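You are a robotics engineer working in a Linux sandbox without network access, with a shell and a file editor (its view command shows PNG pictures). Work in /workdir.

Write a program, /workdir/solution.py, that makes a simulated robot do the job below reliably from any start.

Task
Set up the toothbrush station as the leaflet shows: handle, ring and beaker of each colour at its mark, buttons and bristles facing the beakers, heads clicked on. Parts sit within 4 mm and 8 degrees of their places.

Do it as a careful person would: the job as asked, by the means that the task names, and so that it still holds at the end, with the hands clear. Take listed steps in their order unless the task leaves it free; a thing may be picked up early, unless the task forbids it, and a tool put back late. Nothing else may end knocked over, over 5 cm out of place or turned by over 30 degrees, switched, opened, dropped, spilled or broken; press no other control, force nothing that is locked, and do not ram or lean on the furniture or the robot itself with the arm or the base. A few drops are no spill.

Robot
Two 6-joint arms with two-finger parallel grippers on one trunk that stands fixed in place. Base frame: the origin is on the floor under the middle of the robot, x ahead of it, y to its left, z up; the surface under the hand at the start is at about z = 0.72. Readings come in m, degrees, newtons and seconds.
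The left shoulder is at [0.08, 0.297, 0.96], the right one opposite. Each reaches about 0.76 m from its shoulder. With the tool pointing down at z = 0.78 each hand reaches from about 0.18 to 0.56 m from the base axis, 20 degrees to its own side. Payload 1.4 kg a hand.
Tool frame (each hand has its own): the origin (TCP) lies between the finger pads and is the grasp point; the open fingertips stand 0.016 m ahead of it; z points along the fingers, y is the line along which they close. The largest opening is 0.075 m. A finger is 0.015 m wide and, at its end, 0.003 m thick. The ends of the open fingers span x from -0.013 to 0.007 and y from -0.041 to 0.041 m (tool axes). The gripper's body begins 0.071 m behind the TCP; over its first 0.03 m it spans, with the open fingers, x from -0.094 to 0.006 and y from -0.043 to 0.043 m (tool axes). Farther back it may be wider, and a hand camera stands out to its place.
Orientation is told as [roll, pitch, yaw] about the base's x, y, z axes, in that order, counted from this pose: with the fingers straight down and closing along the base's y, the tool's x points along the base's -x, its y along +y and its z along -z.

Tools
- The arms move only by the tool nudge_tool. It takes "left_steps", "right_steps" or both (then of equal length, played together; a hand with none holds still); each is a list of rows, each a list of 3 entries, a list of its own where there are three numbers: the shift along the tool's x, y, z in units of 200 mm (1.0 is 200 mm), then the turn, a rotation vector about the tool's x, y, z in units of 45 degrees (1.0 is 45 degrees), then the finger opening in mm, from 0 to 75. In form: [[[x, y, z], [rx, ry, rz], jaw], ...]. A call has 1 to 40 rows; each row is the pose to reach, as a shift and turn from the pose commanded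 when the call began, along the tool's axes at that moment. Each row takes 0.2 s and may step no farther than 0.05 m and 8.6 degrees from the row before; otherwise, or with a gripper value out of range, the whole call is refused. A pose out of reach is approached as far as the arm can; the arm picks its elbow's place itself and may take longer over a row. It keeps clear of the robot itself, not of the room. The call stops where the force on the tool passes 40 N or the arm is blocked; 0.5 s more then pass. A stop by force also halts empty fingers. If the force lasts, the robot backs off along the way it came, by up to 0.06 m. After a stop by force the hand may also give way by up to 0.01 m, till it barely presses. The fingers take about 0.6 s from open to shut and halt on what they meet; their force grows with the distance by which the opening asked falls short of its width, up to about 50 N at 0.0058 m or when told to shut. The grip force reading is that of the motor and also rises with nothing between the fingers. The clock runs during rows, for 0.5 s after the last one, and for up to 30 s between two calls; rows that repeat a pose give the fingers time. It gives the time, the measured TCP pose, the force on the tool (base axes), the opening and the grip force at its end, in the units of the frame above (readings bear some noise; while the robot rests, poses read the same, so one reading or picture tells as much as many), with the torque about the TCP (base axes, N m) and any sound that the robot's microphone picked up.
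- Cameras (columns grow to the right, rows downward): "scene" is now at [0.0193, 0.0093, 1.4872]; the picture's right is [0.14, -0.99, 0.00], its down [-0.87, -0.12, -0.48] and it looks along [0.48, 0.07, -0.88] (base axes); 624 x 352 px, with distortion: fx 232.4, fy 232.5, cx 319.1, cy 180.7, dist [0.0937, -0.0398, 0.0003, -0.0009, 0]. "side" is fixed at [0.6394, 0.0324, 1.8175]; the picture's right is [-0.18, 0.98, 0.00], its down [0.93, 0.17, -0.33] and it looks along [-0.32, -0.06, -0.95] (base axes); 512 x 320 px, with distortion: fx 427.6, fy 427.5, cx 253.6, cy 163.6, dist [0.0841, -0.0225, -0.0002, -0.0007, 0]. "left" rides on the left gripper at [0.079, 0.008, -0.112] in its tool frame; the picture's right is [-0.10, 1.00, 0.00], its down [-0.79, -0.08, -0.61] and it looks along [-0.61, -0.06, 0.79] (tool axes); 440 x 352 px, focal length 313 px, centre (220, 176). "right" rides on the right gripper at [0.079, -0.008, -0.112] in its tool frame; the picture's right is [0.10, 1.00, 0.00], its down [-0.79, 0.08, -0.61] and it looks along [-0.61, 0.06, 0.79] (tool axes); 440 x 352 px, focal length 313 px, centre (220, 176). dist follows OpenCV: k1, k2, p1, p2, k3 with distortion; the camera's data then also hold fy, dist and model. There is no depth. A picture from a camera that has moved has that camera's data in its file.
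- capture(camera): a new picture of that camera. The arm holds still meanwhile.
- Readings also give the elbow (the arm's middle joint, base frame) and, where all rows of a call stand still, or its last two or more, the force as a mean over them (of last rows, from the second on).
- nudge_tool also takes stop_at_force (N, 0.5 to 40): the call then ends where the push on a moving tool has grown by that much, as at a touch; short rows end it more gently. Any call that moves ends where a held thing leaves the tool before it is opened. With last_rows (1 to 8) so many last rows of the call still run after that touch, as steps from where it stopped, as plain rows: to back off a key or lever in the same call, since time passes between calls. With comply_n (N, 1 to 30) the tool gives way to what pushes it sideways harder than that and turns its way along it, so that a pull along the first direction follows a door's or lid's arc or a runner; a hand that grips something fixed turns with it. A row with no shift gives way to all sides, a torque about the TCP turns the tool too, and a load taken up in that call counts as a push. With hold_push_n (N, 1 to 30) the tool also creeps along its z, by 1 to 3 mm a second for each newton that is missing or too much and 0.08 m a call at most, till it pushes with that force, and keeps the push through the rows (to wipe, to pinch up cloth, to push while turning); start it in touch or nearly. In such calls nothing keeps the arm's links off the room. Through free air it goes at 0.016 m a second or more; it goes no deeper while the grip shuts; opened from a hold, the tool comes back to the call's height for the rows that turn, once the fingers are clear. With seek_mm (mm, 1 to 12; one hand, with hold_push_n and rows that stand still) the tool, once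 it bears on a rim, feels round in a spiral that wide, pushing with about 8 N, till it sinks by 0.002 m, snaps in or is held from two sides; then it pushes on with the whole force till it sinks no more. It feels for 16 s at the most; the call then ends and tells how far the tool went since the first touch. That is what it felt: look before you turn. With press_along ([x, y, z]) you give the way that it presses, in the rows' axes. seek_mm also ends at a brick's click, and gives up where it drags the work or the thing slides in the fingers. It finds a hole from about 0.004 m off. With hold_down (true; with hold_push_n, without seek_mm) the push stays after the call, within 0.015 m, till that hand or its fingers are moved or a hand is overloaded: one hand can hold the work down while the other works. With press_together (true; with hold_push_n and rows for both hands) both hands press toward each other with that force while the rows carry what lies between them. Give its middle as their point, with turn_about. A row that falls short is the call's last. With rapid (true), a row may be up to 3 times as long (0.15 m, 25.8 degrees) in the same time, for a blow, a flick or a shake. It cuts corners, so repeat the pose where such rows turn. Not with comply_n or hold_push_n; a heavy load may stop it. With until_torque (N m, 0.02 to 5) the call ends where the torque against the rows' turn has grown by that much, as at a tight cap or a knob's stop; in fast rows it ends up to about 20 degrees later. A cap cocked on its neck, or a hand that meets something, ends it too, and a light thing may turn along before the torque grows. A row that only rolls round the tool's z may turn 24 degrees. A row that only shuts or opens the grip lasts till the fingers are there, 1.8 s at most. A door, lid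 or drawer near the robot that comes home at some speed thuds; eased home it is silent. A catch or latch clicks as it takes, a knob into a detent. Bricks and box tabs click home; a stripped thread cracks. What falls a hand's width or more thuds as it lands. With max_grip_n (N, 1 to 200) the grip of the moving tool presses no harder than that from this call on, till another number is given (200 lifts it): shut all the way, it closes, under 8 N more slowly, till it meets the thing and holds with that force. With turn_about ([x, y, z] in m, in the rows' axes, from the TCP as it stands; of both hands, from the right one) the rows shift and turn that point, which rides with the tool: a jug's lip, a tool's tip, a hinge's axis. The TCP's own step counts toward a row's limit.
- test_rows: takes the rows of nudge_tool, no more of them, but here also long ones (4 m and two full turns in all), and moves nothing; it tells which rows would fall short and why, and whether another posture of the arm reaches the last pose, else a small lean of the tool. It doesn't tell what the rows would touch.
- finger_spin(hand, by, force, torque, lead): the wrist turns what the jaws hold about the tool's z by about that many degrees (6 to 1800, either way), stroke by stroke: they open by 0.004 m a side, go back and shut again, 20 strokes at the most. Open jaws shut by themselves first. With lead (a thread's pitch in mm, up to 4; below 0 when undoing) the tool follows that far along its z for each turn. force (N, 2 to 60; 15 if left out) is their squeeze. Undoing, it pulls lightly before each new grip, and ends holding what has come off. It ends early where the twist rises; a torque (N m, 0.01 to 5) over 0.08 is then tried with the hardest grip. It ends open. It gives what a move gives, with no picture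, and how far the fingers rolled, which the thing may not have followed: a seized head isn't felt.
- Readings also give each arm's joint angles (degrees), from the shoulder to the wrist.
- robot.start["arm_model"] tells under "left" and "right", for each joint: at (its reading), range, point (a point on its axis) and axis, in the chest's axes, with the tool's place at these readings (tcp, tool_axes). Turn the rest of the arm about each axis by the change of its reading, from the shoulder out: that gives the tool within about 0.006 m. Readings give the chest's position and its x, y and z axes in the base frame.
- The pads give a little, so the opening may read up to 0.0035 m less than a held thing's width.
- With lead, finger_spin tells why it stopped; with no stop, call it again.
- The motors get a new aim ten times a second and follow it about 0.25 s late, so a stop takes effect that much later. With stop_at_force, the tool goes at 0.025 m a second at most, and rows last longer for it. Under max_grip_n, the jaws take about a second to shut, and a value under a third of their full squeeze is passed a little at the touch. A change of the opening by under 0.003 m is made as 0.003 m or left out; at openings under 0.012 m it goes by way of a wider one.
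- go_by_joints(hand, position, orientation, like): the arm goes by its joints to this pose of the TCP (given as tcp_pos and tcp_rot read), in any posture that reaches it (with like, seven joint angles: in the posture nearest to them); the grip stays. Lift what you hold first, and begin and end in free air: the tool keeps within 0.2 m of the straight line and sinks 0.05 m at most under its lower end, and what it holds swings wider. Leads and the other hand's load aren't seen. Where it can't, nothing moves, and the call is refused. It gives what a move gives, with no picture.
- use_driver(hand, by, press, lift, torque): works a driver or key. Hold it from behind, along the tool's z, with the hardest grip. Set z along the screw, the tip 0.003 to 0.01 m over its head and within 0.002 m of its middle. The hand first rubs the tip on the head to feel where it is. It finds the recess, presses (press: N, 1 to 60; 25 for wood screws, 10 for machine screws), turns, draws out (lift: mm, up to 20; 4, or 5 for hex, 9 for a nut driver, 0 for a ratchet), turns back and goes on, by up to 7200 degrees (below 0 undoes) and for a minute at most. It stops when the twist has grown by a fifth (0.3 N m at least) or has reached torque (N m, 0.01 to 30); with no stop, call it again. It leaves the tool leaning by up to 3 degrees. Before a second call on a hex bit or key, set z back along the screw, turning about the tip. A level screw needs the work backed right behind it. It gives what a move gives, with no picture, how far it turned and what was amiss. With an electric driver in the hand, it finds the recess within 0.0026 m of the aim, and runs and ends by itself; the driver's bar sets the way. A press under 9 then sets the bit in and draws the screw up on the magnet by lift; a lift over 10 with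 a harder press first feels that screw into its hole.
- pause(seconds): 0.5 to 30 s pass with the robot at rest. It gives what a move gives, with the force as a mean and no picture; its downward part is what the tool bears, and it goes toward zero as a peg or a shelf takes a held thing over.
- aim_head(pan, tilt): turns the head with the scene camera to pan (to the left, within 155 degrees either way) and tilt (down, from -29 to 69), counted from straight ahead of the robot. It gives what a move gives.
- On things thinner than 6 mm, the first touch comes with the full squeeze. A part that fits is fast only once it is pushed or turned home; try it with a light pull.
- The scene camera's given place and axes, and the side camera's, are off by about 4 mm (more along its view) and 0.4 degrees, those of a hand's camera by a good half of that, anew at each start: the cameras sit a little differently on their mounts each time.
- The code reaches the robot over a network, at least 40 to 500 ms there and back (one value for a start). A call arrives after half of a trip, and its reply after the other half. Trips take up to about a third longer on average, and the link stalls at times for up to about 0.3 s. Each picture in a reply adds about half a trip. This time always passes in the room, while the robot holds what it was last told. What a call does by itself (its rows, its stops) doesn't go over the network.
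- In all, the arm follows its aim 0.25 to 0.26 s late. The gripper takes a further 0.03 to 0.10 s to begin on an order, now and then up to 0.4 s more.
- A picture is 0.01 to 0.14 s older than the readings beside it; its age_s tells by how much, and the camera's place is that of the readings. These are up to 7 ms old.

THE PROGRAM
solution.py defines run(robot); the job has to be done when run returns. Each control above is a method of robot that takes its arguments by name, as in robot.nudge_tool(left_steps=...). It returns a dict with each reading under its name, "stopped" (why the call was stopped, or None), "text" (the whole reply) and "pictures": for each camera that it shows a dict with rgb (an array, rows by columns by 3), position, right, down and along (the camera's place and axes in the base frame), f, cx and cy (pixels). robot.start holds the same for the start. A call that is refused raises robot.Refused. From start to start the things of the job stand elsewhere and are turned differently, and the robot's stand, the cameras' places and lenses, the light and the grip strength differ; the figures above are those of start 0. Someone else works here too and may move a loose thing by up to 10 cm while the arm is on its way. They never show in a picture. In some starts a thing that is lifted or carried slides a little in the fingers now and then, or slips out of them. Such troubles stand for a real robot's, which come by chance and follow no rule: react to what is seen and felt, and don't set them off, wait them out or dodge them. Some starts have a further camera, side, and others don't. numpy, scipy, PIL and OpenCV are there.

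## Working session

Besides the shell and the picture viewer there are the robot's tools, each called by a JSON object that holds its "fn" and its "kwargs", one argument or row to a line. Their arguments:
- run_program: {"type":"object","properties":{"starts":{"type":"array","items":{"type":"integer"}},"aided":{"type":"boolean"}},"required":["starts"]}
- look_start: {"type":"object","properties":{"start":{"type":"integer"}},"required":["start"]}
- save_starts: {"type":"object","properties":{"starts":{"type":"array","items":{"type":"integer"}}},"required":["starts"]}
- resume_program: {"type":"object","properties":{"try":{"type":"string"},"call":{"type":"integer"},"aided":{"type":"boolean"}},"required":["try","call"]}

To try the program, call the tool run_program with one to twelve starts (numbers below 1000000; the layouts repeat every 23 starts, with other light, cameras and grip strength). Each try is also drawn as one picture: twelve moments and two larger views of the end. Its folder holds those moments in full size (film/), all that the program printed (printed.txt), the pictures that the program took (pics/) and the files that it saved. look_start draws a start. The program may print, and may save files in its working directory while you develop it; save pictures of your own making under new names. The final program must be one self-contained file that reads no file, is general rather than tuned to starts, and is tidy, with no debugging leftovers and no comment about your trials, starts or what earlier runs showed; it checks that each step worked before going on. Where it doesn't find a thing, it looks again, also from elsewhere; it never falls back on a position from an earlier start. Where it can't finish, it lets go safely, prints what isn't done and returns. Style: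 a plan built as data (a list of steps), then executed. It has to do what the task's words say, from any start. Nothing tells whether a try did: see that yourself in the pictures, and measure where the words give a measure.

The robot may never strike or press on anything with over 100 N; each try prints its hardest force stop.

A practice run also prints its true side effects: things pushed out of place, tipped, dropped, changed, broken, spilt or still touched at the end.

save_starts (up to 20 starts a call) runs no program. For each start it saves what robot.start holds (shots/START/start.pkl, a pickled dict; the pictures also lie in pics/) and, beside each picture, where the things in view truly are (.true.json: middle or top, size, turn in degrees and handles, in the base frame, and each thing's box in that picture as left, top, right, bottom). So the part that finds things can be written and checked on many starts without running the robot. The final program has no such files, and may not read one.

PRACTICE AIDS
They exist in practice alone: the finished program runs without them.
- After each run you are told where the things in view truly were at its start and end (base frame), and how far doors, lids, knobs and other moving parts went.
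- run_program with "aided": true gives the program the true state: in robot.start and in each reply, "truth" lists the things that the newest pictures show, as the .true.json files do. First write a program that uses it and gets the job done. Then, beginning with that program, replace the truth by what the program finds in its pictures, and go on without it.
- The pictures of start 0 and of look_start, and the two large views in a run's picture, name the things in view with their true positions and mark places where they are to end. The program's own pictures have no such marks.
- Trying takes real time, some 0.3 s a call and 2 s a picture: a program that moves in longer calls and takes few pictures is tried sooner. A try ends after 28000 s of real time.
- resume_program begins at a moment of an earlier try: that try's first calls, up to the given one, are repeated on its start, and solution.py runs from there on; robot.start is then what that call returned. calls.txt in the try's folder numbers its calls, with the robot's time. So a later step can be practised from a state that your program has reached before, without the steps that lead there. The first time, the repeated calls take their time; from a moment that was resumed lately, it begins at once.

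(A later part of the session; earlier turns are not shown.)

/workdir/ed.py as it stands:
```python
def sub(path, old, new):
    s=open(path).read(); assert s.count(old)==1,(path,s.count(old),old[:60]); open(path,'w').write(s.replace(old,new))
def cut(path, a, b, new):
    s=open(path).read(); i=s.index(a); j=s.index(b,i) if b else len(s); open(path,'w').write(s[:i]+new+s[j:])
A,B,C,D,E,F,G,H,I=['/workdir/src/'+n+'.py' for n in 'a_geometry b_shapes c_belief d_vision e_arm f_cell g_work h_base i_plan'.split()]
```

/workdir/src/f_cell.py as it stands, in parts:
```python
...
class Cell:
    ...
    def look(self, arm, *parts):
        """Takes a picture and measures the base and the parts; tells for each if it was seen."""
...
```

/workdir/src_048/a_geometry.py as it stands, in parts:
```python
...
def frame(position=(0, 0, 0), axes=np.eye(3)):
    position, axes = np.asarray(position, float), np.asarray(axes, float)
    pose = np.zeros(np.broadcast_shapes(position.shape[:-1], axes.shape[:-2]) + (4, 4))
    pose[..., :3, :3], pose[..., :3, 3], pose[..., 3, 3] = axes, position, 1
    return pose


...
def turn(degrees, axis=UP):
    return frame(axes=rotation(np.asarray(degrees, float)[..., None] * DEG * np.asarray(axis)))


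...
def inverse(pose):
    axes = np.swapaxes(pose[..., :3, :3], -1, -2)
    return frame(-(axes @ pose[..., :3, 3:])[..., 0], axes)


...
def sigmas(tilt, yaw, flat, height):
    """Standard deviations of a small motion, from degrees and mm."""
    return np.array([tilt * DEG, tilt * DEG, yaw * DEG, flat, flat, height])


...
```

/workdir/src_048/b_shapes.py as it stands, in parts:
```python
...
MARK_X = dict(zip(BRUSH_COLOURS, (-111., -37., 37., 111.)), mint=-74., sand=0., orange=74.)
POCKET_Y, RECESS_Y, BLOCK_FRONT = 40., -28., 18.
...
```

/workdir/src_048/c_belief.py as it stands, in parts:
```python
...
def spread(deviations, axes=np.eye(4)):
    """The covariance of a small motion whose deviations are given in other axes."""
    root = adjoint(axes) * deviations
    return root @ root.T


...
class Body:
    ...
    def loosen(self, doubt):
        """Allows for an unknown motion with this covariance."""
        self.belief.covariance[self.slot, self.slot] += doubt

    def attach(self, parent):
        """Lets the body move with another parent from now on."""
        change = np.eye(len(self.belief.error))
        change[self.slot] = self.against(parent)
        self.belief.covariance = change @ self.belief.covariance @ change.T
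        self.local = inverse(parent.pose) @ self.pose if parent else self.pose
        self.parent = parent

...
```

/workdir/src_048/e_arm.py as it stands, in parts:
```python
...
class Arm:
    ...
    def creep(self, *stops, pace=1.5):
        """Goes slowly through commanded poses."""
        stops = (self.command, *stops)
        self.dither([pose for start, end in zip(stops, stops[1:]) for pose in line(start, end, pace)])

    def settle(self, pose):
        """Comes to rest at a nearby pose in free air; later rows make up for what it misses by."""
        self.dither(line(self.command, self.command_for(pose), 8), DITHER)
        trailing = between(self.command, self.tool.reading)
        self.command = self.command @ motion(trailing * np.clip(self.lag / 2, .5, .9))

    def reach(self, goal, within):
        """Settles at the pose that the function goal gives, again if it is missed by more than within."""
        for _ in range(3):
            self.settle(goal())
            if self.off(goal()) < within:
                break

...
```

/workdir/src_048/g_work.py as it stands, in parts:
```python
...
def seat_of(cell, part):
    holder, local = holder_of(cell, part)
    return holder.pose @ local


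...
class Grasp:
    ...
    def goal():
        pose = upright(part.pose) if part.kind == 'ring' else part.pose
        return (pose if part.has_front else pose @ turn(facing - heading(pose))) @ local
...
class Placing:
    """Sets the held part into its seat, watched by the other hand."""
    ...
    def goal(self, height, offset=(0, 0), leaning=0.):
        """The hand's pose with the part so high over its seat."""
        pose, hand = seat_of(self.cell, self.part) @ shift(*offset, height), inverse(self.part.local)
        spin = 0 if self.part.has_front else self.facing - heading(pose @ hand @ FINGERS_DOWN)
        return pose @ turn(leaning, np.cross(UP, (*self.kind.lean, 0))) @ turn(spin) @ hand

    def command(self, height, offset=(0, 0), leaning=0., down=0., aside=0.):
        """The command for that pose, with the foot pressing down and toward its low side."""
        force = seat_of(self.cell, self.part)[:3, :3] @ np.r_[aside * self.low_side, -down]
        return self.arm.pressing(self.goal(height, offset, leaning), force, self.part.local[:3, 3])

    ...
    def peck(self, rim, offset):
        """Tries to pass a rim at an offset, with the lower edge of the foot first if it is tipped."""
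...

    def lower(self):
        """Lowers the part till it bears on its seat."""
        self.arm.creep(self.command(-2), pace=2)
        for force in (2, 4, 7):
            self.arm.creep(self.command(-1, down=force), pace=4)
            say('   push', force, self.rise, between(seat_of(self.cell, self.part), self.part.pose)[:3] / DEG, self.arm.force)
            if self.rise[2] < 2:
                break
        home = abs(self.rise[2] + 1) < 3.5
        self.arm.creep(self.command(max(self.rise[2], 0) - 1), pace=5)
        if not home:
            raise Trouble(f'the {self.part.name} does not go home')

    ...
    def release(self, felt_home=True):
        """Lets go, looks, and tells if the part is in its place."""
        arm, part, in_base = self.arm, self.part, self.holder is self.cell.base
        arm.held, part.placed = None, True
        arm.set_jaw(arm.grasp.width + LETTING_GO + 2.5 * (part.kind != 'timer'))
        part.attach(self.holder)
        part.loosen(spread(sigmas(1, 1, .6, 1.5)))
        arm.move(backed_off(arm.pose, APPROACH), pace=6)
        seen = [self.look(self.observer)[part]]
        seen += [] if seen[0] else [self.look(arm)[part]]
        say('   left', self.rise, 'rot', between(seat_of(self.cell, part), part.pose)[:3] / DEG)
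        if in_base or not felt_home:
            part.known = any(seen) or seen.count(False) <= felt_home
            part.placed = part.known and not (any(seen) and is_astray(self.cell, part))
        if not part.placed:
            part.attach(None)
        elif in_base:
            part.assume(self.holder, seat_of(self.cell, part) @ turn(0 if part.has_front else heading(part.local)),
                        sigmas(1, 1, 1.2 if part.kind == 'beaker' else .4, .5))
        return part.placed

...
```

```bash
cd /workdir; cat src/e_arm.py; cat exp44.py; cat mk.sh; cat dev.py | head -90; grep -n "RECESS" src/b_shapes.py; grep -n -A8 "def beaker_shape" src/b_shapes.py; grep -n -A6 "def sigmas" src/*.py
```

```text
# ---------------------------------------------------------------------------- arms

OPEN = 75.
JOINT_FRICTION = np.array([.2, .3, -.28, .18, .24, .22]) * DEG
JOINT_STIFFNESS = np.array([80e3, 80e3, 80e3, 10e3, 10e3, 10e3])
DITHER = (2.5, -2.2, 1.9, -1.6, 1.3, -1., .7, -.4, 0., 0.)
LINK_RADIUS, HAND_GAP = 42., 58.
CLUTTER_TOP = TABLE + 25
CAMERA_DIP = 52.4


class Trouble(Exception):
    """Something did not go as planned."""


class Stuck(Trouble):
    """A part does not come free with a fair pull."""


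def line(start, end, pace):
    """Poses after start up to end, pace mm apart at the most."""
    way = between(start, end)
    count = int(max(np.linalg.norm(way[3:]) / pace, np.linalg.norm(way[:3]) / (pace * .2 * DEG))) + 1
    return list(start @ motion(np.outer(np.arange(1, count + 1) / count, way)))


def sight_line(bearing, elevation):
    """The way that a camera looks, from its bearing and its elevation over what it looks at."""
    return (turn(bearing) @ turn(elevation, (0, 1, 0)))[..., :3, 0]


def link_points(side, tool):
    """Points along the upper arm, the forearm and the wrist."""
    joints = solve_arm(side, tool)[1]
    shares = np.linspace(0, 1, 7)[:, None]
    return np.concatenate([joints[..., k:k + 1, :] * (1 - shares) + joints[..., k + 1:k + 2, :] * shares
                           for k in (1, 2, 3)], -2)


class Arm:
    """One arm with its gripper and camera. Poses given to it are true poses in the room."""

    def __init__(self, cell, name):
        self.cell, self.name, self.side = cell, name, 1 if name == 'left' else -1
        self.mount, start = camera_mount(self.side), cell.robot.start
        self.bias = np.zeros(3)
        self.command = self.reading_in(start)
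        self.tool = Tool(cell.belief, self.side, self.command)
        self.camera = Body(cell.belief, self.tool, self.mount, sigmas(.25, .25, 1.4, 3.))
        self.fingers = [Fixture(cell.belief, self.tool, np.eye(4), finger_shape(side), 'finger')
                        for side in (1, -1)]
        self.palm = Fixture(cell.belief, self.tool, np.eye(4), palm_shape(self.side), 'palm')
        self.white, self.balanced = WHITE, False
        self.rest = hand_pose((330, 400 * self.side, 1030), 10 * self.side, 25)
        self.jaw, self.held, self.grasp = OPEN, None, None
        self.take(start)

    @property
    def pose(self):
        return self.tool.pose

    @property
    def other(self):
        return self.cell.arms[self.cell.arms[0] is self]

    @property
    def lag(self):
        """How far the hand trails its command."""
        return np.linalg.norm(between(self.tool.reading, self.command)[3:])

    def reading_in(self, reply):
        axes = Rotation.from_euler('xyz', reply[f'{self.name}_tcp_rot'], degrees=True).as_matrix()
        return frame(np.array(reply[f'{self.name}_tcp_pos']) * 1000 + self.bias, axes) @ FINGERS_DOWN

    def take(self, reply):
        self.tool.read(self.reading_in(reply))
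        self.width = reply[f'{self.name}_width'] * 1000
        self.force = np.array(reply[f'{self.name}_contact_force'])
        for finger, side in zip(self.fingers, (1, -1)):
            finger.local = shift(0, side * self.width / 2)

    def capture(self):
        picture = self.cell.robot.capture(camera=self.name)['pictures'][self.name]
        reading = picture_pose(picture) @ inverse(self.mount)
        self.bias += .3 * np.clip(reading[:3, 3] - self.tool.reading[:3, 3], -1, 1)
        self.tool.read(reading)
        return View(picture, self.camera, self.white, self.cell.bodies())

    # -- moving

    def follow(self, commands, jaw=None, **options):
        """Runs through commanded poses, one row each; gives the reply of the last call."""
        self.jaw = self.jaw if jaw is None else float(np.clip(jaw, 0, OPEN))
        for first in range(0, len(commands), 40):
            ways = [between(self.command, pose) for pose in commands[first:first + 40]]
            rows = [[(way[3:] / 200).tolist(), (way[:3] / DEG / 45).tolist(), self.jaw] for way in ways]
            reply = self.cell.call('nudge_tool', **{f'{self.name}_steps': rows}, **options)
            self.command = commands[first + len(rows) - 1]
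            if reply['stopped'] or 'out of reach' in reply['text'] and self.lag > 4:
                self.command = self.tool.reading
                break
        if self.held and self.width < self.grasp.width - 6:
            part, self.held = self.held, None
            part.attach(None)
            part.known = False
            raise Trouble(f'the {part.name} slipped out of the fingers')
        return reply

    def command_for(self, pose):
        return self.tool.reading_for(pose)

    def move(self, *poses, pace=10., jaw=None, **options):
        """Goes along straight lines through the poses, coming to rest at each."""
        commands = [self.command]
        for pose in poses:
            legs = line(commands[-1], self.command_for(pose), pace)
            ease = line(([commands[-1]] + legs)[-2], legs[-1], pace / 2.5)
            commands += legs[:-1] + ease + [legs[-1]]
        return self.follow(commands[1:], jaw, **options)

    def bent(self, command, angles):
        """The command with the joints turned on by these angles."""
        _, points, axes = solve_arm(self.side, command)
        for joint in (frame(points, rotation(axes * angles[:, None])) @ frame(-points))[::-1]:
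            command = joint @ command
        return command

    def pressing(self, pose, force, point, torque=(0, 0, 0)):
        """The command for pressing with a force at a point of the tool: the soft joints give."""
        command = self.command_for(pose)
        _, points, axes = solve_arm(self.side, command)
        torques = dot(np.cross(carry(command, np.array([point], float)) - points, force) + torque, axes)
        return self.bent(command, torques / JOINT_STIFFNESS)

    def pull(self):
        """The force with which the hand pulls, from how far its joints have given."""
        _, points, axes = solve_arm(self.side, self.tool.reading)
        given = np.c_[axes, np.cross(points - self.tool.reading[:3, 3], axes)]
        way = np.kron(np.eye(2), self.tool.reading[:3, :3]) @ between(self.tool.reading, self.command)
        return np.linalg.solve(given.T @ (given / JOINT_STIFFNESS[:, None]), way)[3:]

    def dither(self, commands, fade=DITHER[-5:]):
        """Runs through commands with a shake that keeps the joints free, and fades at the end."""
        sizes = [1.2 * (-1) ** k for k in range(len(commands))] + list(fade)
        shaken = [self.bent(command, size * JOINT_FRICTION)
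                  for command, size in zip(commands + commands[-1:] * len(fade), sizes)]
        if 'the other arm' in self.follow(shaken)['text']:
            self.other.park()
            self.follow(line(self.command, shaken[0], 5) + shaken)

    def creep(self, *stops, pace=1.5):
        """Goes slowly through commanded poses."""
        stops = (self.command, *stops)
        self.dither([pose for start, end in zip(stops, stops[1:]) for pose in line(start, end, pace)])

    def settle(self, pose):
        """Comes to rest at a nearby pose in free air; later rows make up for what it misses by."""
        self.dither(line(self.command, self.command_for(pose), 8), DITHER)
        trailing = between(self.command, self.tool.reading)
        self.command = self.command @ motion(trailing * np.clip(self.lag / 2, .5, .9))

    def reach(self, goal, within):
        """Settles at the pose that the function goal gives, again if it is missed by more than within."""
        for _ in range(3):
            self.settle(goal())
            if self.off(goal()) < within:
                break

    def off(self, pose):
        """How far the hand is from a pose."""
        return np.linalg.norm(between(self.pose, pose)[3:])

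    def set_jaw(self, jaw, **options):
        self.follow([self.command], jaw, **options)

    # -- keeping clear

    @contextlib.contextmanager
    def imagined(self, pose):
        """Lets the other arm plan as if this hand were at pose."""
        self.tool.pose, before = pose, self.tool.pose
        try:
            yield
        finally:
            self.tool.pose = before

    def outline(self):
        """Points all over the gripper, in the tool's axes."""
        return np.concatenate([carry(body.local, body.shape.cloud[::12]) for body in (self.palm, *self.fingers)])

    def clearance(self, poses, jaw, ignore=(), load=None, floor_height=CLUTTER_TOP):
        """For each pose, the gap between the hand (with a load: shape, pose in the hand) and the room."""
        shapes = [(self.palm.shape, np.eye(4))] + [(finger.shape, shift(0, side * jaw / 2))
                                                   for finger, side in zip(self.fingers, (1, -1))]
        shapes += [load] if load else []
        cloud = self.cell.cloud((self.palm, *self.fingers, self.held, *ignore))
        links, other_links = link_points(self.side, poses), link_points(-self.side, self.other.pose)
        hand, other_hand = carry(poses, self.outline()), carry(self.other.pose, self.other.outline())
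        gaps = np.minimum.reduce([
            cdist(own.reshape(-1, 3), others).reshape(len(poses), -1).min(1) - margin
            for own, others, margin in ((links, other_links, 2 * LINK_RADIUS + 15), (hand, other_hand, HAND_GAP),
                                        (links, other_hand, LINK_RADIUS + 15), (hand, other_links, LINK_RADIUS + 15))])
        gaps = np.minimum(gaps, 60.)
        readings = self.tool.reading_for(poses)
        for shape, local in shapes:
            corners, as_read = (carry(these @ local, shape.corners) for these in (poses, readings))
            floor = CLUTTER_TOP if shape is self.palm.shape else floor_height
            gaps = np.minimum.reduce([gaps, corners[..., 2].min(1) - floor,
                                      *(3 * solid.distance(np.concatenate([corners, as_read], 1)).min(1)
                                        for solid in self.cell.trunk.shape.solids)])
            for k, back in enumerate(inverse(poses @ local)):
                points = carry(back, cloud)
                points = points[((points > shape.low - gaps[k]) & (points < shape.high + gaps[k])).all(1)]
                gaps[k] = min(gaps[k], *(solid.distance(points).min(initial=np.inf) for solid in shape.solids))
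        return gaps

    def slack(self, poses):
        return joint_slack(self.side, self.tool.reading_for(poses))

    def route(self, goal, jaw):
        """The poses to pass on the clearest way to the goal, and by how much it lacks room."""
        start, load = self.pose, (self.held.shape, self.held.local) if self.held else None
        end_gaps = self.clearance(np.array([start, goal]), jaw, load=load)
        inward = unit((2 * SHOULDER * [1, self.side, 0] - goal[:3, 3] - start[:3, 3]) * [1, 1, 0])
        swing, best = heading(goal @ FINGERS_DOWN) - heading(start @ FINGERS_DOWN), (None, np.inf)
        for dip, height, pull in itertools.product((0, -120), (0, 850, 890, 930, 970, 1010, 1060),
                                                   (0, 60 * inward, (60, 0, 0), (-50, 0, 0))):
            if dip and best[1] <= 15:
                break
            raised = [frame(pull + UP * max(least, height - pose[2, 3])) @ pose
                      for pose, least in ((start, dip), (goal, 0))]
            halfway = frame((raised[0] + raised[1])[:3, 3] / 2, (turn(swing / 2) @ start)[:3, :3])
            stops = [raised[0], halfway, raised[1]] if abs(swing) > 150 else raised
            stops = [pose for pose in stops if not (np.allclose(pose, start) or np.allclose(pose, goal))] + [goal]
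            poses = np.array([pose for a, b in zip([start] + stops, stops) for pose in line(a, b, 16)])
            if self.slack(poses)[1:].min(initial=9) < min(0, self.slack(start)):
                continue
            wanted = np.minimum.reduce([
                np.minimum(gap + .2 * np.linalg.norm(poses[:, :3, 3] - end[:3, 3], axis=1) - 3, 25)
                for gap, end in zip(end_gaps, (start, goal))])
            lack = (wanted - self.clearance(poses, jaw, load=load)).max()
            if lack < best[1]:
                best = stops, lack
            if lack <= 0:
                break
        return best

    def travel(self, goal, jaw=None):
        """Goes to a pose in free air, around everything that is known; close by the robot, slowly."""
        widest = self.width if self.held else max(self.width, self.jaw if jaw is None else jaw)
        for pace in (22 if self.held else 32, 6):
            stops, lack = self.route(goal, widest)
            if lack > 8:
                self.other.park()
                stops, lack = self.route(goal, widest)
            if lack > 15:
                raise Trouble(f'the {self.name} hand has no clear way')
            if 'would meet' not in self.move(*stops, pace=pace, jaw=jaw)['text'] or self.off(goal) < 20:
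                break
        if 7 < self.off(goal) < 30:
            self.settle(goal)
        if self.off(goal) > 20:
            self.command = self.tool.reading
            self.other.park()
            raise Trouble(f'the {self.name} hand fell short of its goal')

    def retire(self, goal):
        """Goes to a pose high up by the clearest way that there is."""
        if self.off(goal) > 30:
            self.move(*(self.route(goal, self.width)[0] or [goal]), pace=22 if self.held else 32)

    def park(self):
        self.retire(frame(self.rest[:3, 3], self.pose[:3, :3]) if self.held else self.rest)

    def hidden(self, pose, points, subjects):
        """The share of the points that things other than the subjects hide, with the hand at pose."""
        eye, own = (pose @ self.mount)[:3, 3], (self.palm, *self.fingers, *subjects)
        room = {body: body.pose for body in (self.cell.trunk, *self.cell.bodies()) if body not in own}
        return np.mean(first_hits(eye, unit(points - eye), room)[2] < np.linalg.norm(points - eye, axis=1))

    def vantages(self, points, distances, elevations, cost, subjects=()):
        """A few different hand poses from which the camera has the points in sight, the cheapest first.

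        cost takes the camera's bearings, distances and elevations. The points come to lie off the
        camera's axis, clear of the fingers; the subjects may hide them.
        """
        bearing, distance, elevation, skew = grid(np.arange(-128, 129, 8), distances, elevations,
                                                  (0, -18, 18)).T
        sight = sight_line(bearing, elevation)
        eyes = points.mean(0) - distance[:, None] * sight
        poses = hand_pose((0, 0, 0), bearing, CAMERA_DIP - elevation + 10)
        poses = poses @ turn(skew, self.mount[:3, 1])
        poses[:, :3, 3] = eyes - poses[:, :3, :3] @ self.mount[:3, 3]
        slack = self.slack(poses)
        apart = cdist(poses[:, :3, 3], carry(self.other.pose, self.other.outline())).min(1)
        costs = cost(bearing, distance, elevation) + ramp(slack, 20, 0) + abs(skew) / 25
        costs += self.cell.whim(len(costs))
        usable = np.nonzero((slack > 5) & (apart > HAND_GAP))[0]
        links, found = link_points(-self.side, self.other.pose), []
        for k in usable[np.argsort(costs[usable])]:
            if any(np.linalg.norm(eyes[k] - eyes[other]) < 60 for other in found):
                continue
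            ray = eyes[k] + np.outer(np.linspace(0, distance[k], 12), sight[k])
            if (self.hidden(poses[k], points, subjects) < .3 and cdist(ray, links).min() > LINK_RADIUS
                    and self.clearance(poses[k:k + 1], self.width)[0] > 20):
                found.append(k)
                if len(found) == 3:
                    break
        say('   vantage', *(f'[{bearing[k]:.0f} {distance[k]:.0f} {elevation[k]:.0f} {skew[k]:.0f}]' for k in found))
        return poses[found]

    def visit(self, poses):
        """Goes, with open fingers, to the first of the poses that it can get to; tells if there was one."""
        for pose in poses:
            with contextlib.suppress(Trouble):
                self.travel(pose, OPEN)
                return True
        return False


_enter = Placing.enter
DROP = {'blue handle': 0, 'green handle': 0, 'blue ring': 0, 'pink ring': 1, 'green ring': 0, 'mint dispenser': 0, 'sand timer': 0, 'pink beaker': 0}
def enter(self, rim):
    _enter(self, rim)
    part, arm = self.part, self.arm
    if part.name in DROP and rim == self.kind.rims[min(DROP[part.name], len(self.kind.rims) - 1)]:
        del DROP[part.name]
        arm.held = None
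        arm.set_jaw(min(arm.grasp.width + 8, OPEN))
        say('   induced drop', self.rise)
        part.attach(None)
        part.known = False
        raise Trouble(f'the {part.name} slipped out of the fingers')
Placing.enter = enter
cd /workdir; cat src/[a-z]_*.py $1 patch.py > solution.py; python3 -c "import solution"; python3 -m pyflakes solution.py 2>/dev/null | head
import pickle,glob,sys,json,time,copy
exec(''.join(open(f).read() for f in sorted(glob.glob('/workdir/src/[a-z]_*.py'))))
from view import grid as tiles
from scipy.spatial import cKDTree
np.set_printoptions(precision=2,suppress=True,linewidth=190)
class Loose:
    sunk=-np.inf; has_front=True
    def __init__(s,pose,shape=None,name='',parent=None): s.pose,s.shape,s.name,s.parent=pose,shape,name,parent
_sh={}
def shape_for(name,kind,colour,side):
    k=(name,tuple(side))
    if k not in _sh:
        _sh[k]={'base':base_shape,'handle':lambda:handle_shape(colour),'ring':lambda:ring_shape(colour),'beaker':lambda:beaker_shape(colour),'dispenser':lambda:dispenser_shape(colour),'timer':lambda:timer_shape(0),'head':lambda:head_shape(0),
          'tray':lambda:tray_shape(int(colour=='right')),'finger':lambda:finger_shape(side[0]),'palm':lambda:palm_shape(side[0])}[kind or name]()
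    return _sh[k]
def load(run): return pickle.load(open(glob.glob(f'/workdir/runs/{run}*/log.pkl')[0],'rb'))
def restore(s):
    cam=Loose(s['cam'].copy(),parent='tool'); B=[]
    for n,p,k,c,side,own in s['bodies']:
        if n in('finger','palm') and own: b=Fixture(None,None,p.copy(),shape_for(n,k,c,side),n); b.parent=Loose(p.copy() if n=='palm' else np.eye(4)); cam.parent=cam.parent if cam.parent!='tool' else b.parent; b.parent=cam.parent
        else: b=Loose(p.copy(),shape_for(n,k,c,side),n)
        b.kind,b.colour=k,c; B.append(b)
    v=View(s['pic'],cam,s['white'][0] if s['white'] else WHITE,B); v.flip=bool(s['white']); return v
def overlay(view,bodies=None,s=2,box=None,label='',wire=False):
    im=cv2.resize(np.uint8(np.clip(view.rgb*215,0,255))[...,::-1],None,fx=s,fy=s,interpolation=cv2.INTER_CUBIC)
    for b in view.bodies if bodies is None else bodies:
        if all(x.colour is None for x in b.shape.solids):
            if wire:
                for x in b.shape.solids:
                    if (carry(inverse(view.camera.pose)@b.pose,x.points)[:,2]>15).all(): cv2.polylines(im,[cv2.convexHull(np.int32((view.project(b.pose,x.points)+.5)*s))],True,(255,255,0),1)
            continue
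        P,N,S,px,o=view.outline(b,b.pose)
        if not len(P): continue
        e,sure,_=view.find_edges(S,px,o,2.5)
        for p,q,w in zip(px,e,sure):
            c=np.int32((p+.5)*s); im[c[1]-(s>2):c[1]+1+(s>1),c[0]-(s>2):c[0]+1+(s>1)]=(0,0,255) if w<.3 or np.linalg.norm(p-q)>1 else (0,255,0)
    if box is not None: im=im[max(0,box[1])*s:box[3]*s,max(0,box[0])*s:box[2]*s]
    if view.flip: im=im[::-1,::-1]
    im=np.ascontiguousarray(im); cv2.putText(im,label,(3,14),0,.5,(0,255,255),1); return im
def around(view,b,w=50,h=None):
    c=np.int32(view.project(b.pose,b.shape.centre[None])[0]); h=h or w; return c[0]-w,c[1]-h,c[0]+w,c[1]+h
def fitdims(items,build,D,free,iters=7,loose=sigmas(1,2,1.5,1.5),sig=1.5,dil=.15,keep=False):
    D=dict(D); homes=[b.pose.copy() for v,b in items]
    for it in range(iters):
        A=np.eye(len(free))/sig**2; g=np.zeros(len(free)); cache={}; shares=[]; rms=[]
        for (v,b),home in zip(items,homes):
            if b.colour not in cache: cache[b.colour]=[build(b.colour,D)]+[build(b.colour,{**D,k:D[k]+.05}) for k in free]
            shapes=cache[b.colour]; b.shape=shapes[0]; g0=np.zeros(6)
            if keep: g0=between(home,b.pose); b.pose=home
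            f=v.track(b,g0,np.diag(loose**2)); shares.append(f.share)
            if f.count<15: continue
            b.pose=b.pose@motion(f.small)
            P,N,S,px,o=v.outline(b,b.pose,2.); e,sure,_=v.find_edges(S,px,o,3.5 if it<3 else 2.); r=dot(e-px,o)
            idx=np.array([shapes[0].solids.index(s) for s in S]); res=[]
            for sh in shapes:
                Pc,Nc,Sc=v.contour(Loose(b.pose,sh),b.pose,.5); ic=np.array([sh.solids.index(s) for s in Sc]); pc=v.project(b.pose,Pc)
                oc=unit((Nc@(inverse(v.camera.pose)@b.pose)[:3,:3].T)[:,:2])
                _,j=cKDTree(np.c_[pc,ic*1e3,oc*3]).query(np.c_[px,idx*1e3,o*3]); res.append(dot(pc[j]-px,oc[j]))
            JD=np.clip((np.array(res[1:])-res[0]).T/.05,-6,6)
            rel=inverse(v.camera.pose)@b.pose; gain=v.focal/carry(rel,P)[:,2]/np.linalg.norm((N@rel[:3,:3].T)[:,:2],axis=1)
            J=np.c_[gain[:,None]*np.c_[np.cross(P,N),N],np.ones(len(P))]; w=sure/(1+(r/(1.5 if it<3 else .6))**2)/.5**2
            H=np.linalg.inv(J.T@(J*w[:,None])+np.diag(1/np.r_[loose,dil]**2)); B=J.T@(JD*w[:,None])
            A+=JD.T@(JD*w[:,None])-B.T@H@B; g+=JD.T@(w*r)-B.T@H@(J.T@(w*r))
            if (sure>.3).any(): rms.append(np.median(abs(r[sure>.3])))
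        d=np.linalg.solve(A,g)
        for k,x in zip(free,d): D[k]+=x
    sd=np.sqrt(np.diag(np.linalg.inv(A)))
    print(' '.join(f'{k}={D[k]:.2f}±{s:.2f}' for k,s in zip(free,sd)),'| share',np.round(np.mean(shares),2),'med',np.round(np.mean(rms),2),len(items))
    return D
def gather(runs,kind,far=260,least=30,share=.45,racks=False,wide=sigmas(1,8,4,2),when=lambda s:True):
    items=[]
    for run in runs:
        for s in load(run)['views'][1:]:
            if not when(s) or not s['white']: continue
            v=restore(s)
            for b in list(v.bodies):
                if b.kind!=kind or np.linalg.norm(b.pose[:3,3]-v.camera.pose[:3,3])>far: continue
                if not v.within(v.project(b.pose,b.shape.centre[None]),20).all(): continue
                D=np.diag(wide**2); f=v.track(b,v.search(b,D),D)
                if f.count>=least and f.share>share:
                    b.pose=b.pose@motion(f.small); items.append((v,b))
                    if racks: b.sunk=22
    return items
def sheet(items,n=6,s=2,w=65,h=115,cols=6):
    cv2.imwrite('v/a.png',tiles([overlay(v,[b],s=s,box=around(v,b,w,h)) for v,b in items[::max(1,len(items)//n)][:n]],cols))
if __name__=='__main__':
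    # run columns scale views...
    L=load(sys.argv[1]); ims=[]
    for a in sys.argv[4:]:
        k,*r=a.split(':'); v=restore(L['views'][int(k)]); bx=None
73:POCKET_Y, RECESS_Y, BLOCK_FRONT = 40., -28., 18.
91:        recess = Solid('hole', lathe([(PLATE_TOP - .1, 25), (PLATE_TOP + .05, 25)], x, RECESS_Y))
93:                   Solid(colour, lathe([(SEAT_Z, 20), (SEAT_Z + .1, 20)], x, RECESS_Y), recess),
149:def beaker_shape(colour):
150-    return Shape([Solid(colour, lathe([(0, 22.6), (1, 23.6), (77, 27.3), (78, 26.3)]))])
151-
152-
153-FINGERTIP = np.array([6.2, 0., 14.4])
154-
155-
156-def finger_shape(side):
157-    """A finger in the tool's axes, with its pad at y = 0."""
src/a_geometry.py:108:def sigmas(tilt, yaw, flat, height):
src/a_geometry.py-109-    """Standard deviations of a small motion, from degrees and mm."""
src/a_geometry.py-110-    return np.array([tilt * DEG, tilt * DEG, yaw * DEG, flat, flat, height])
src/a_geometry.py-111-
src/a_geometry.py-112-
src/a_geometry.py-113-# ---------------------------------------------------------------------------- arm kinematics
src/a_geometry.py-114-
```

```bash
cd /workdir; sed -n 1,200p src/d_vision.py | grep -n -A62 "def track" | head -10; grep -n "def " src/d_vision.py; sed -n '/def track/,/def promise/p' src/d_vision.py | head -120; grep -n "PLATE_TOP.*=" src/b_shapes.py; cat exp43.py; cat > /tmp/p.txt <<'EOF'
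EOF
git -C /workdir status 2>/dev/null | head -2; head -c 1500 patch.py | head -5; ls -la patch.py src_047/../patch.py; tail -60 runs/047_start507/solution.py
```

```text
188:    def track(self, body, guess, doubt, spacing=3.):
189-        """Fits the body's outline to the picture, from a small motion guess off its pose.
190-
191-        Gives the fitted motion, the measurement in information form, the number of outline
192-        points that should show, the share of them that lie on an edge, and how surprising the motion is.
193-        """
194-        home, state = body.pose, np.r_[guess, 0, 0, 0, 0]
195-        eye = (inverse(home) @ self.camera.pose)[:3, 3]
196-        size_error = .5 / np.linalg.norm(body.shape.high - body.shape.low)
197-        prior = np.zeros((10, 10))
18:def likeness(rgb, colour, shade=1., gloss=1.):
32:def pick_pixels(image, pixels, border=cv2.BORDER_CONSTANT):
41:def picture_pose(picture):
46:def first_hits(eye, rays, poses):
67:    def __init__(self, picture, camera, white, bodies):
83:    def frozen(self):
89:    def project(self, pose, points):
93:    def rays(self, pixels):
97:    def within(self, pixels, margin=4):
100:    def cast(self, pixels, body, pose):
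105:    def contour(self, body, pose, spacing):
123:    def in_shade(self, points, solids):
130:    def outline(self, body, pose, spacing=3.):
153:    def find_edges(self, solids, pixels, outward, reach, dusk=.15):
188:    def track(self, body, guess, doubt, spacing=3.):
227:    def evidence(self, colour, body):
238:    def paint(self, image, pose, solid, value):
243:    def scores(self, body, pose, candidates, occluded=True):
262:    def search(self, body, doubt, rounds=3):
275:    def promise(self, body, poses):
298:    def whiten(self, pixels, share):
307:    def balance(self, base, pose):
317:def peaks(poses, merit, most):
    def track(self, body, guess, doubt, spacing=3.):
        """Fits the body's outline to the picture, from a small motion guess off its pose.

        Gives the fitted motion, the measurement in information form, the number of outline
        points that should show, the share of them that lie on an edge, and how surprising the motion is.
        """
        home, state = body.pose, np.r_[guess, 0, 0, 0, 0]
        eye = (inverse(home) @ self.camera.pose)[:3, 3]
        size_error = .5 / np.linalg.norm(body.shape.high - body.shape.low)
        prior = np.zeros((10, 10))
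        prior[:6, :6] = np.linalg.inv(doubt)
        prior[6:, 6:] = np.diag(np.array([.25, .1, .1, size_error]) ** -2)
        for reach in (5., 3.5, 2.5, 2.):
            points, normals, solids, pixels, outward = self.outline(body, home @ motion(state[:6]), spacing)
            if len(points) < 8:
                return Fit(state[:6], None, None, len(points), 0., 0.)
            shaded = ramp(np.linalg.norm(points - eye, axis=1), 175, 150) * np.isin(
                [solid.colour for solid in solids], NEUTRAL)
            edges, sure, blends = self.find_edges(solids, pixels, outward, reach, .15 + .4 * shaded)
            for _ in range(3):
                pose = home @ motion(state[:6])
                relative = inverse(self.camera.pose) @ pose
                gain = self.focal / carry(relative, points)[:, 2] / np.linalg.norm(
                    (normals @ relative[:3, :3].T)[:, :2], axis=1)
                slopes = np.c_[gain[:, None] * np.c_[np.cross(points, normals), normals],
                               np.ones(len(points)), outward, gain * dot(points, normals)]
                slopes[:, 2] *= body.has_front
                misses = dot(edges - self.project(pose, points), outward) - slopes[:, 6:] @ state[6:]
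                weights = sure / (1 + (misses / (reach / 4)) ** 2) ** 2 / (
                    .6 ** 2 * max(3 / spacing, len(points) / 150))
                information = slopes.T @ (slopes * weights[:, None])
                pull = slopes.T @ (weights * misses) + information @ state
                state = np.linalg.solve(information + prior, pull)
        count = len(points) - .8 * blends.sum()
        share = np.sum((sure > .3) & (abs(misses) < 1)) / count
        folded = information[:6, 6:] @ np.linalg.inv(information[6:, 6:] + prior[6:, 6:])
        return Fit(state[:6], information[:6, :6] - folded @ information[6:, :6],
                   pull[:6] - folded @ pull[6:], int(count), share, state[:6] @ prior[:6, :6] @ state[:6])

    def evidence(self, colour, body):
        """A map from -1 to 1 for a colour, zero where the own hand or a known look-alike shows."""
        if (colour, body) not in self.maps:
            evidence = np.float32(2 * likeness(self.rgb, colour) - 1) * self.open
            for other in self.bodies:
                for solid in other.shape.solids if other is not body else ():
                    if solid.colour == colour:
                        self.paint(evidence, other.pose, solid, 0)
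            self.maps[colour, body] = cv2.GaussianBlur(evidence, (0, 0), .8)
        return self.maps[colour, body]

    def paint(self, image, pose, solid, value):
        if (carry(inverse(self.camera.pose) @ pose, solid.points)[:, 2] > 15).all():
            corners = np.int32(np.clip(self.project(pose, solid.points), -4000, 4000).round())
            cv2.fillConvexPoly(image, cv2.convexHull(corners), value)

    def scores(self, body, pose, candidates, occluded=True):
        """How well the colours just inside and outside the outline agree at poses near pose."""
        bodies, self.bodies = self.bodies, self.bodies if occluded else []
        points, normals, solids, _, _ = self.outline(body, pose, 2.)
        self.bodies = bodies
        useful = np.nonzero([solid.colour != 'hole' for solid in solids])[0]
        useful = useful[::max(1, len(useful) // 60)]
        total = np.zeros(len(candidates))
        colours = np.array([solid.colour for solid in solids[useful]])
        for colour in set(colours):
            these = useful[colours == colour]
            distance = np.linalg.norm(carry(pose, points[these]) - self.camera.pose[:3, 3], axis=1)
            gap = normals[these] * np.clip(2.2 * distance / self.focal, 1.5, 4)[:, None]
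            inside, outside = (pick_pixels(self.evidence(colour, body),
                                           self.project(candidates, points[these] + sign * gap))
                               for sign in (-1, 1))
            total += np.minimum(inside, (inside - outside) / 2).sum(1)
        return total / max(len(useful), 10)

    def search(self, body, doubt, rounds=3):
        """The small motion, drawn from the doubt, at which the body's colours agree best."""
        random = np.random.default_rng(0)
        root, home = np.linalg.cholesky(doubt), body.pose
        root[2] *= body.has_front
        draws = random.normal(size=(2500, 6)) * 1.4
        for size in .35 * .45 ** np.arange(rounds):
            merit = self.scores(body, home, home @ motion(draws @ root.T))
            merit -= .004 * dot(draws, draws)
            best = draws[np.argsort(-merit)[:12]]
            draws = np.r_[best, np.repeat(best, 50, 0) + random.normal(size=(600, 6)) * size]
        return root @ best[0]

    def promise(self, body, poses):
75:PLATE_TOP, BLOCK_TOP, SEAT_Z = 16., 34., 10.


_take_hold = take_hold
INDUCE = {'blue handle': (32, False), 'pink handle': (14, True), 'green handle': (18, False), 'mint dispenser': (9, False),
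          'blue beaker': (18, False), 'pink beaker': (15, True), 'sand timer': (5, False)}
def take_hold(cell, arm, part, grasp):
    _take_hold(cell, arm, part, grasp)
    if part.name in INDUCE:
        d, shown = INDUCE.pop(part.name)
        arm.held = None
        arm.set_jaw(grasp.width + 8)
        arm.settle(shift(z=d) @ arm.pose)
        arm.set_jaw(0, max_grip_n=KINDS[part.kind].grip.squeeze)
        arm.held = part
        say('   induced', d, shown, arm.width)
        if not shown:
            def once(*a, **k):
                del cell.look
                return {}
            cell.look = once
from ed import *
sub(F, """            telling = agreement > .3 or promise > .35 and fit.count * fit.share > 45
            if fit.count >= 12 and fit.share > .6 and telling:
                best = max(best, (fit.share + agreement + promise, pose), key=lambda pair: pair[0])
""", """            telling = agreement > .3 or promise > .35 and fit.count * fit.share > 45
-rw-r--r-- 1 agent agent 2103 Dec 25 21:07 patch.py
-rw-r--r-- 1 agent agent 2103 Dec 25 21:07 src_047/../patch.py
            else:
                LOG['calls'].append((s.n, k, {x: v for x, v in a.items() if 'steps' not in x}, {x: v for x, v in rep.items() if x not in ('pictures', 'truth')}, [arm.command.copy() for arm in CELL[0].arms]))
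                if rep.get('stopped'): say(f'   #{s.n} STOPPED', rep['stopped'])
                for w in ('thud', 'click', 'crack', 'sound', 'heard'):
                    if w in rep['text'].lower(): say(f'   #{s.n} SOUND', [l for l in rep['text'].split('\n') if w in l.lower()]); break
            return rep
        return f
CELL = []
def truth_of(part):
    for n, t in TRUTH.items():
        if part.kind in n and (part.colour in n): return frame([t['centre'][0]*1e3, t['centre'][1]*1e3, t['foot_top_z'][0]*1e3]) @ turn(t['yaw']), t
    return None, None
def snapshot(view):
    return dict(n=CELL[0].robot.n, note=NOTE[0], pic=LOG.get('pic'), cam=view.camera.pose.copy(), white=[a.white for a in CELL[0].arms if a.camera is view.camera],
                bodies=[(b.name, b.pose.copy(), getattr(b, 'kind', ''), getattr(b, 'colour', ''), [a.side for a in CELL[0].arms if b is a.palm] + [s for a in CELL[0].arms for f, s in zip(a.fingers, (1, -1)) if f is b], b.parent is view.camera.parent) for b in CELL[0].bodies()])
_init, _look, _observe, _fit, _detect, _overview = Cell.__init__, Cell.look, Cell.observe, Cell.fit, Cell.detect, Cell.overview
def init(self, robot): CELL.append(self); _init(self, Spy(robot))
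LINE = []
def fit(self, view, body, extra):
    f = _fit(self, view, body, extra); LOG['fit'] = f; return f
def observe(self, view, body, moved=None):
    before = body.pose.copy(); fits = []
    def fit2(v, b, e): f = _fit(self, v, b, e); fits.append(f); return f
    self.fit = fit2; r = _observe(self, view, body, moved); del self.fit
    if r is not None:
        s = f"{body.name}{'' if r else ' MISS'} " + '/'.join(f'n{f.count} {f.share:.2f} x{f.surprise:.0f}' for f in fits) + f' d{np.linalg.norm(fits[-1].small[3:]):.1f}'
        LINE.append(s)
    return r
def look(self, arm, *parts):
    flush(); r = _look(self, arm, *parts); LOG['views'].append(snapshot(self.view))
    say(f' #{self.robot.n} v{len(LOG["views"])-1} {arm.name[0].upper()}:', '; '.join(LINE)); LINE.clear(); return r
def flush():
    if LINE: say('    +', '; '.join(LINE)); LINE.clear()
def detect(self, view, part, *a):
    r = _detect(self, view, part, *a); LINE.clear()
    if r:
        t = truth_of(part)[0]; say('    found', part.name, part.pose[:3, 3], round(heading(part.pose)), '' if t is None else f'err {part.pose[:3, 3]-t[:3, 3]}')
        LOG['views'][-1] = snapshot(view)
    return r
def overview(self, *a, **k):
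    v = _overview(self, *a, **k); LOG['views'].append(snapshot(v)); t = truth_of(self.base)[0]
    say('overview', self.base.known, self.base.pose[:3, 3], round(heading(self.base.pose)), '' if t is None else f'err {self.base.pose[:3, 3]-t[:3, 3]}'); return v
Cell.__init__, Cell.look, Cell.observe, Cell.detect, Cell.overview = init, look, observe, detect, overview
_run = run
def run(robot):
    try: _run(robot)
    except Exception: flush(); say(traceback.format_exc()[-1500:])
    finally:
        flush(); LOG.pop('pic', 0); LOG.pop('fit', 0)
        if CELL: LOG['room'] = CELL[0].room
        pickle.dump(LOG, open('log.pkl', 'wb')); say(f'real {time.time()-T0:.0f}s cpu {time.process_time():.0f}s')
QUIET = [False]
_say = say
def say(*a):
    open('say.txt', 'a').write(' '.join(map(str, a)) + '\n')
    if str(a[0]).startswith(('Traceback', 'real')): _say(*a)
_say2 = say
def say(*a):
    if a[0] == '==': NOTE[0] = a[1]
    _say2(*a)
```

```bash
cd /workdir; mv patch.py edit1.py; n=$(grep -n "carry_out(cell, make_plan(cell))" runs/047_start507/solution.py | head -1 | cut -d: -f1); tail -n +$((n+1)) runs/047_start507/solution.py > patch.py; head -50 patch.py | cut -c1-220; wc -l patch.py
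```

```text
# ======================= development logging
import pickle, copy, time, traceback
np.set_printoptions(precision=1, suppress=True, linewidth=200)
LOG = dict(views=[], calls=[]); TRUTH = {}; T0 = time.time(); NOTE = ['']
def say(*a): print(*a, flush=True)
class Spy:
    def __init__(s, r): s.r, s.start, s.Refused, s.n = r, r.start, r.Refused, 0
    def __getattr__(s, k):
        def f(**a):
            rep = getattr(s.r, k)(**a); s.n += 1
            for t in rep.get('truth', ()) if isinstance(rep.get('truth', ()), (list, tuple)) else rep['truth']['things']: TRUTH[t['name']] = t
            if k == 'capture': LOG['pic'] = rep['pictures'][a['camera']]
            else:
                LOG['calls'].append((s.n, k, {x: v for x, v in a.items() if 'steps' not in x}, {x: v for x, v in rep.items() if x not in ('pictures', 'truth')}, [arm.command.copy() for arm in CELL[0].arms]))
                if rep.get('stopped'): say(f'   #{s.n} STOPPED', rep['stopped'])
                for w in ('thud', 'click', 'crack', 'sound', 'heard'):
                    if w in rep['text'].lower(): say(f'   #{s.n} SOUND', [l for l in rep['text'].split('\n') if w in l.lower()]); break
            return rep
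        return f
CELL = []
def truth_of(part):
    for n, t in TRUTH.items():
        if part.kind in n and (part.colour in n): return frame([t['centre'][0]*1e3, t['centre'][1]*1e3, t['foot_top_z'][0]*1e3]) @ turn(t['yaw']), t
    return None, None
def snapshot(view):
    return dict(n=CELL[0].robot.n, note=NOTE[0], pic=LOG.get('pic'), cam=view.camera.pose.copy(), white=[a.white for a in CELL[0].arms if a.camera is view.camera],
                bodies=[(b.name, b.pose.copy(), getattr(b, 'kind', ''), getattr(b, 'colour', ''), [a.side for a in CELL[0].arms if b is a.palm] + [s for a in CELL[0].arms for f, s in zip(a.fingers, (1, -1)) if f is b], b
_init, _look, _observe, _fit, _detect, _overview = Cell.__init__, Cell.look, Cell.observe, Cell.fit, Cell.detect, Cell.overview
def init(self, robot): CELL.append(self); _init(self, Spy(robot))
LINE = []
def fit(self, view, body, extra):
    f = _fit(self, view, body, extra); LOG['fit'] = f; return f
def observe(self, view, body, moved=None):
    before = body.pose.copy(); fits = []
    def fit2(v, b, e): f = _fit(self, v, b, e); fits.append(f); return f
    self.fit = fit2; r = _observe(self, view, body, moved); del self.fit
    if r is not None:
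        s = f"{body.name}{'' if r else ' MISS'} " + '/'.join(f'n{f.count} {f.share:.2f} x{f.surprise:.0f}' for f in fits) + f' d{np.linalg.norm(fits[-1].small[3:]):.1f}'
        LINE.append(s)
    return r
def look(self, arm, *parts):
    flush(); r = _look(self, arm, *parts); LOG['views'].append(snapshot(self.view))
    say(f' #{self.robot.n} v{len(LOG["views"])-1} {arm.name[0].upper()}:', '; '.join(LINE)); LINE.clear(); return r
def flush():
    if LINE: say('    +', '; '.join(LINE)); LINE.clear()
def detect(self, view, part, *a):
    r = _detect(self, view, part, *a); LINE.clear()
    if r:
74 patch.py
```

```bash
cd /workdir; cat > edit2.py <<'EOF'
from ed import *
sub(G, """    def lower(self):
        \"\"\"Lowers the part till it bears on its seat.\"\"\"
        self.arm.creep(self.command(-2), pace=2)
""", """    def stir(self):
        \"\"\"Leads the foot round its seat, so that an edge that has caught on a low rim drops in.\"\"\"
        self.arm.creep(*(self.command(-1, 5.5 * way) for way in turn(np.arange(0, 406, 45))[:, :2, 0]), pace=2.5)
        say('   stirred', self.rise)

    def lower(self):
        \"\"\"Lowers the part till it bears on its seat.\"\"\"
        if self.part.kind == 'beaker':
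            self.stir()
        self.arm.creep(self.command(-2), pace=2)
""")
sub(G, """        part.loosen(spread(sigmas(1, 1, .6, 1.5)))
""", """        part.loosen(spread(sigmas(3 if part.kind == 'beaker' else 1, 1, .6, 1.5)))
""")
EOF
python3 edit2.py
cat > exp49.py <<'EOF'


_mp = make_plan
def make_plan(cell):
    return [s for s in _mp(cell) if s.stage in (0, 1, 6, np.inf)]
_enter, _stir, _release = Placing.enter, Placing.stir, Placing.release
RNG = np.random.default_rng()
DONE = set()
def enter(self, rim):
    part, arm = self.part, self.arm
    if part.name in DONE: return _enter(self, rim)
    arm.settle(self.goal(rim + 3)); self.look(self.observer); arm.reach(lambda: self.goal(rim + 3), .8)
    a = RNG.uniform(0, 360); way = turn(a)[:3, 0] * RNG.uniform(3.5, 5.5)
    seat = seat_of(self.cell, part)
    part.local = inverse(arm.pose) @ frame(seat[:3, :3] @ way) @ part.pose
    part.attach(arm.tool)
    arm.settle(self.goal(rim + 3))
    self.peck(rim, np.zeros(2))
    say('   induced', way)
def stir(self):
    if self.part.name in DONE or self.part.colour in ('blue', 'green'): _stir(self)
    else: say('   no stir')
def lower(self):
    try: _lower(self)
    except Trouble:
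        if self.part.name in DONE: raise
        say('   not home')
    DONE.add(self.part.name)
def release(self, felt_home=True):
    r = _release(self, felt_home)
    t, b = truth_of(self.part)[1], truth_of(self.cell.base)[0]
    if t is not None: say('   TRUE', r, (inverse(b) @ frame(np.array(t['centre']) * 1e3))[:3, 3] - [MARK_X[self.part.colour], RECESS_Y, 49])
    return r
_lower = Placing.lower
Placing.enter, Placing.stir, Placing.lower, Placing.release = enter, stir, lower, release
EOF
sed -n '/^class Body/,/^class Fixture/p' src/c_belief.py; sh mk.sh exp49.py; grep -n "def unit" -A3 src/a_geometry.py
```

```text
class Body:
    """A rigid body whose pose is estimated relative to a parent (None is the room)."""

    known, has_front, sunk = True, True, -np.inf

    def __init__(self, belief, parent, local, deviations, shape=None, name=''):
        self.belief, self.parent, self.local, self.shape, self.name = (belief, parent, local,
                                                                       shape, name)
        self.slot = belief.claim(self, deviations)

    @property
    def pose(self):
        return self.parent.pose @ self.local if self.parent else self.local

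    def correct(self, change):
        self.local = self.local @ motion(change)

    def sensitivity(self):
        """How the filter's errors move this body, as twists in the room's axes."""
        twists = self.parent.sensitivity() if self.parent else np.zeros((6, len(self.belief.error)))
        twists[:, self.slot] += adjoint(self.pose)
        return twists

    def against(self, other):
        """How the filter's errors move this body relative to another, in its own axes."""
        twists = self.sensitivity() - (other.sensitivity() if other else 0)
        return adjoint(inverse(self.pose)) @ twists

    def doubt(self, other):
        sensitivity = self.against(other)
        return sensitivity @ self.belief.covariance @ sensitivity.T

    def loosen(self, doubt):
        """Allows for an unknown motion with this covariance."""
        self.belief.covariance[self.slot, self.slot] += doubt

    def attach(self, parent):
        """Lets the body move with another parent from now on."""
        change = np.eye(len(self.belief.error))
        change[self.slot] = self.against(parent)
        self.belief.covariance = change @ self.belief.covariance @ change.T
        self.local = inverse(parent.pose) @ self.pose if parent else self.pose
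        self.parent = parent

    def restart(self, parent, local, doubt):
        """Forgets what was known about the body."""
        self.parent, self.local = parent, local
        self.belief.covariance[self.slot], self.belief.covariance[:, self.slot] = 0, 0
        self.loosen(doubt)

    def assume(self, other, pose, deviations):
        """Takes in that the body is at pose; axes with an infinite deviation stay free."""
        information = np.diag(1 / np.square(deviations))
        self.belief.fuse(self.against(other), information, information @ between(self.pose, pose))


class Tool:
    """Where a hand truly is: its reading, bent by joint offsets, sag and the stand's error."""

    OFFSETS, SAG, STAND, PLAY = slice(0, 6), slice(6, 12), slice(12, 18), slice(18, 24)
    PLAY_SIZE = np.array([.15 * DEG] * 3 + [.7] * 3)
    PLAY_LENGTH = 90.

    def __init__(self, belief, side, reading):
        self.belief, self.side, self.reading, self.parent = belief, side, reading, None
        self.errors = np.zeros(24)
        self.slot = belief.claim(self, np.r_[np.array([1.2, 1.2, 1.2, 2.5, 2.5, 2.5]) * DEG,
                                             np.array([0, .1, .2, 1.2, 1.5, .5]) * DEG,
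                                             [1.2 * DEG] * 3, [6.] * 3, self.PLAY_SIZE])
        self.stand = frame(SHOULDER * [1, side, 1])
        self.pose = self.true_pose(reading)

    def true_pose(self, reading):
        _, points, axes = solve_arm(self.side, reading)
        torques = gravity_torques(reading, points, axes)
        bends = self.errors[self.OFFSETS] + self.errors[self.SAG] * torques
        joints = frame(points, rotation(axes * bends[..., None])) @ frame(-points)
        pose = reading @ motion(self.errors[self.PLAY])
        for joint in reversed(range(6)):
            pose = joints[..., joint, :, :] @ pose
        return self.stand @ motion(self.errors[self.STAND]) @ inverse(self.stand) @ pose

    def reading_for(self, pose):
        """The reading at which the hand truly is at pose."""
        reading = pose
        for _ in range(4):
            reading = reading @ inverse(self.true_pose(reading)) @ pose
        return reading

    def correct(self, change):
        self.errors = self.errors + change
        self.pose = self.true_pose(self.reading)

    def sensitivity(self):
        _, points, axes = solve_arm(self.side, self.reading)
        joints = np.c_[axes, np.cross(points, axes)].T
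        twists = np.zeros((6, len(self.belief.error)))
        twists[:, self.slot] = np.c_[joints, joints * gravity_torques(self.reading, points, axes),
                                     adjoint(self.stand), adjoint(self.pose)]
        return twists

    def read(self, reading):
        """Follows a new reading; the part of the error that no model explains fades on the way."""
        way = between(self.reading, reading)
        way = np.linalg.norm(way[3:]) + 200 * np.linalg.norm(way[:3])
        self.reading = reading
        self.fade(np.exp(-way / self.PLAY_LENGTH))

    def fade(self, kept, size=1.):
        play = slice(self.slot.start + self.PLAY.start, self.slot.stop)
        covariance = self.belief.covariance
        covariance[play] *= kept
        covariance[:, play] *= kept
        covariance[play, play] += np.diag((1 - kept ** 2) * (size * self.PLAY_SIZE) ** 2)
        self.errors[self.PLAY] *= kept
        self.pose = self.true_pose(self.reading)


class Fixture(Body):
29:def unit(vectors):
30-    return vectors / (np.linalg.norm(vectors, axis=-1, keepdims=True) + 1e-12)
31-
32-
```

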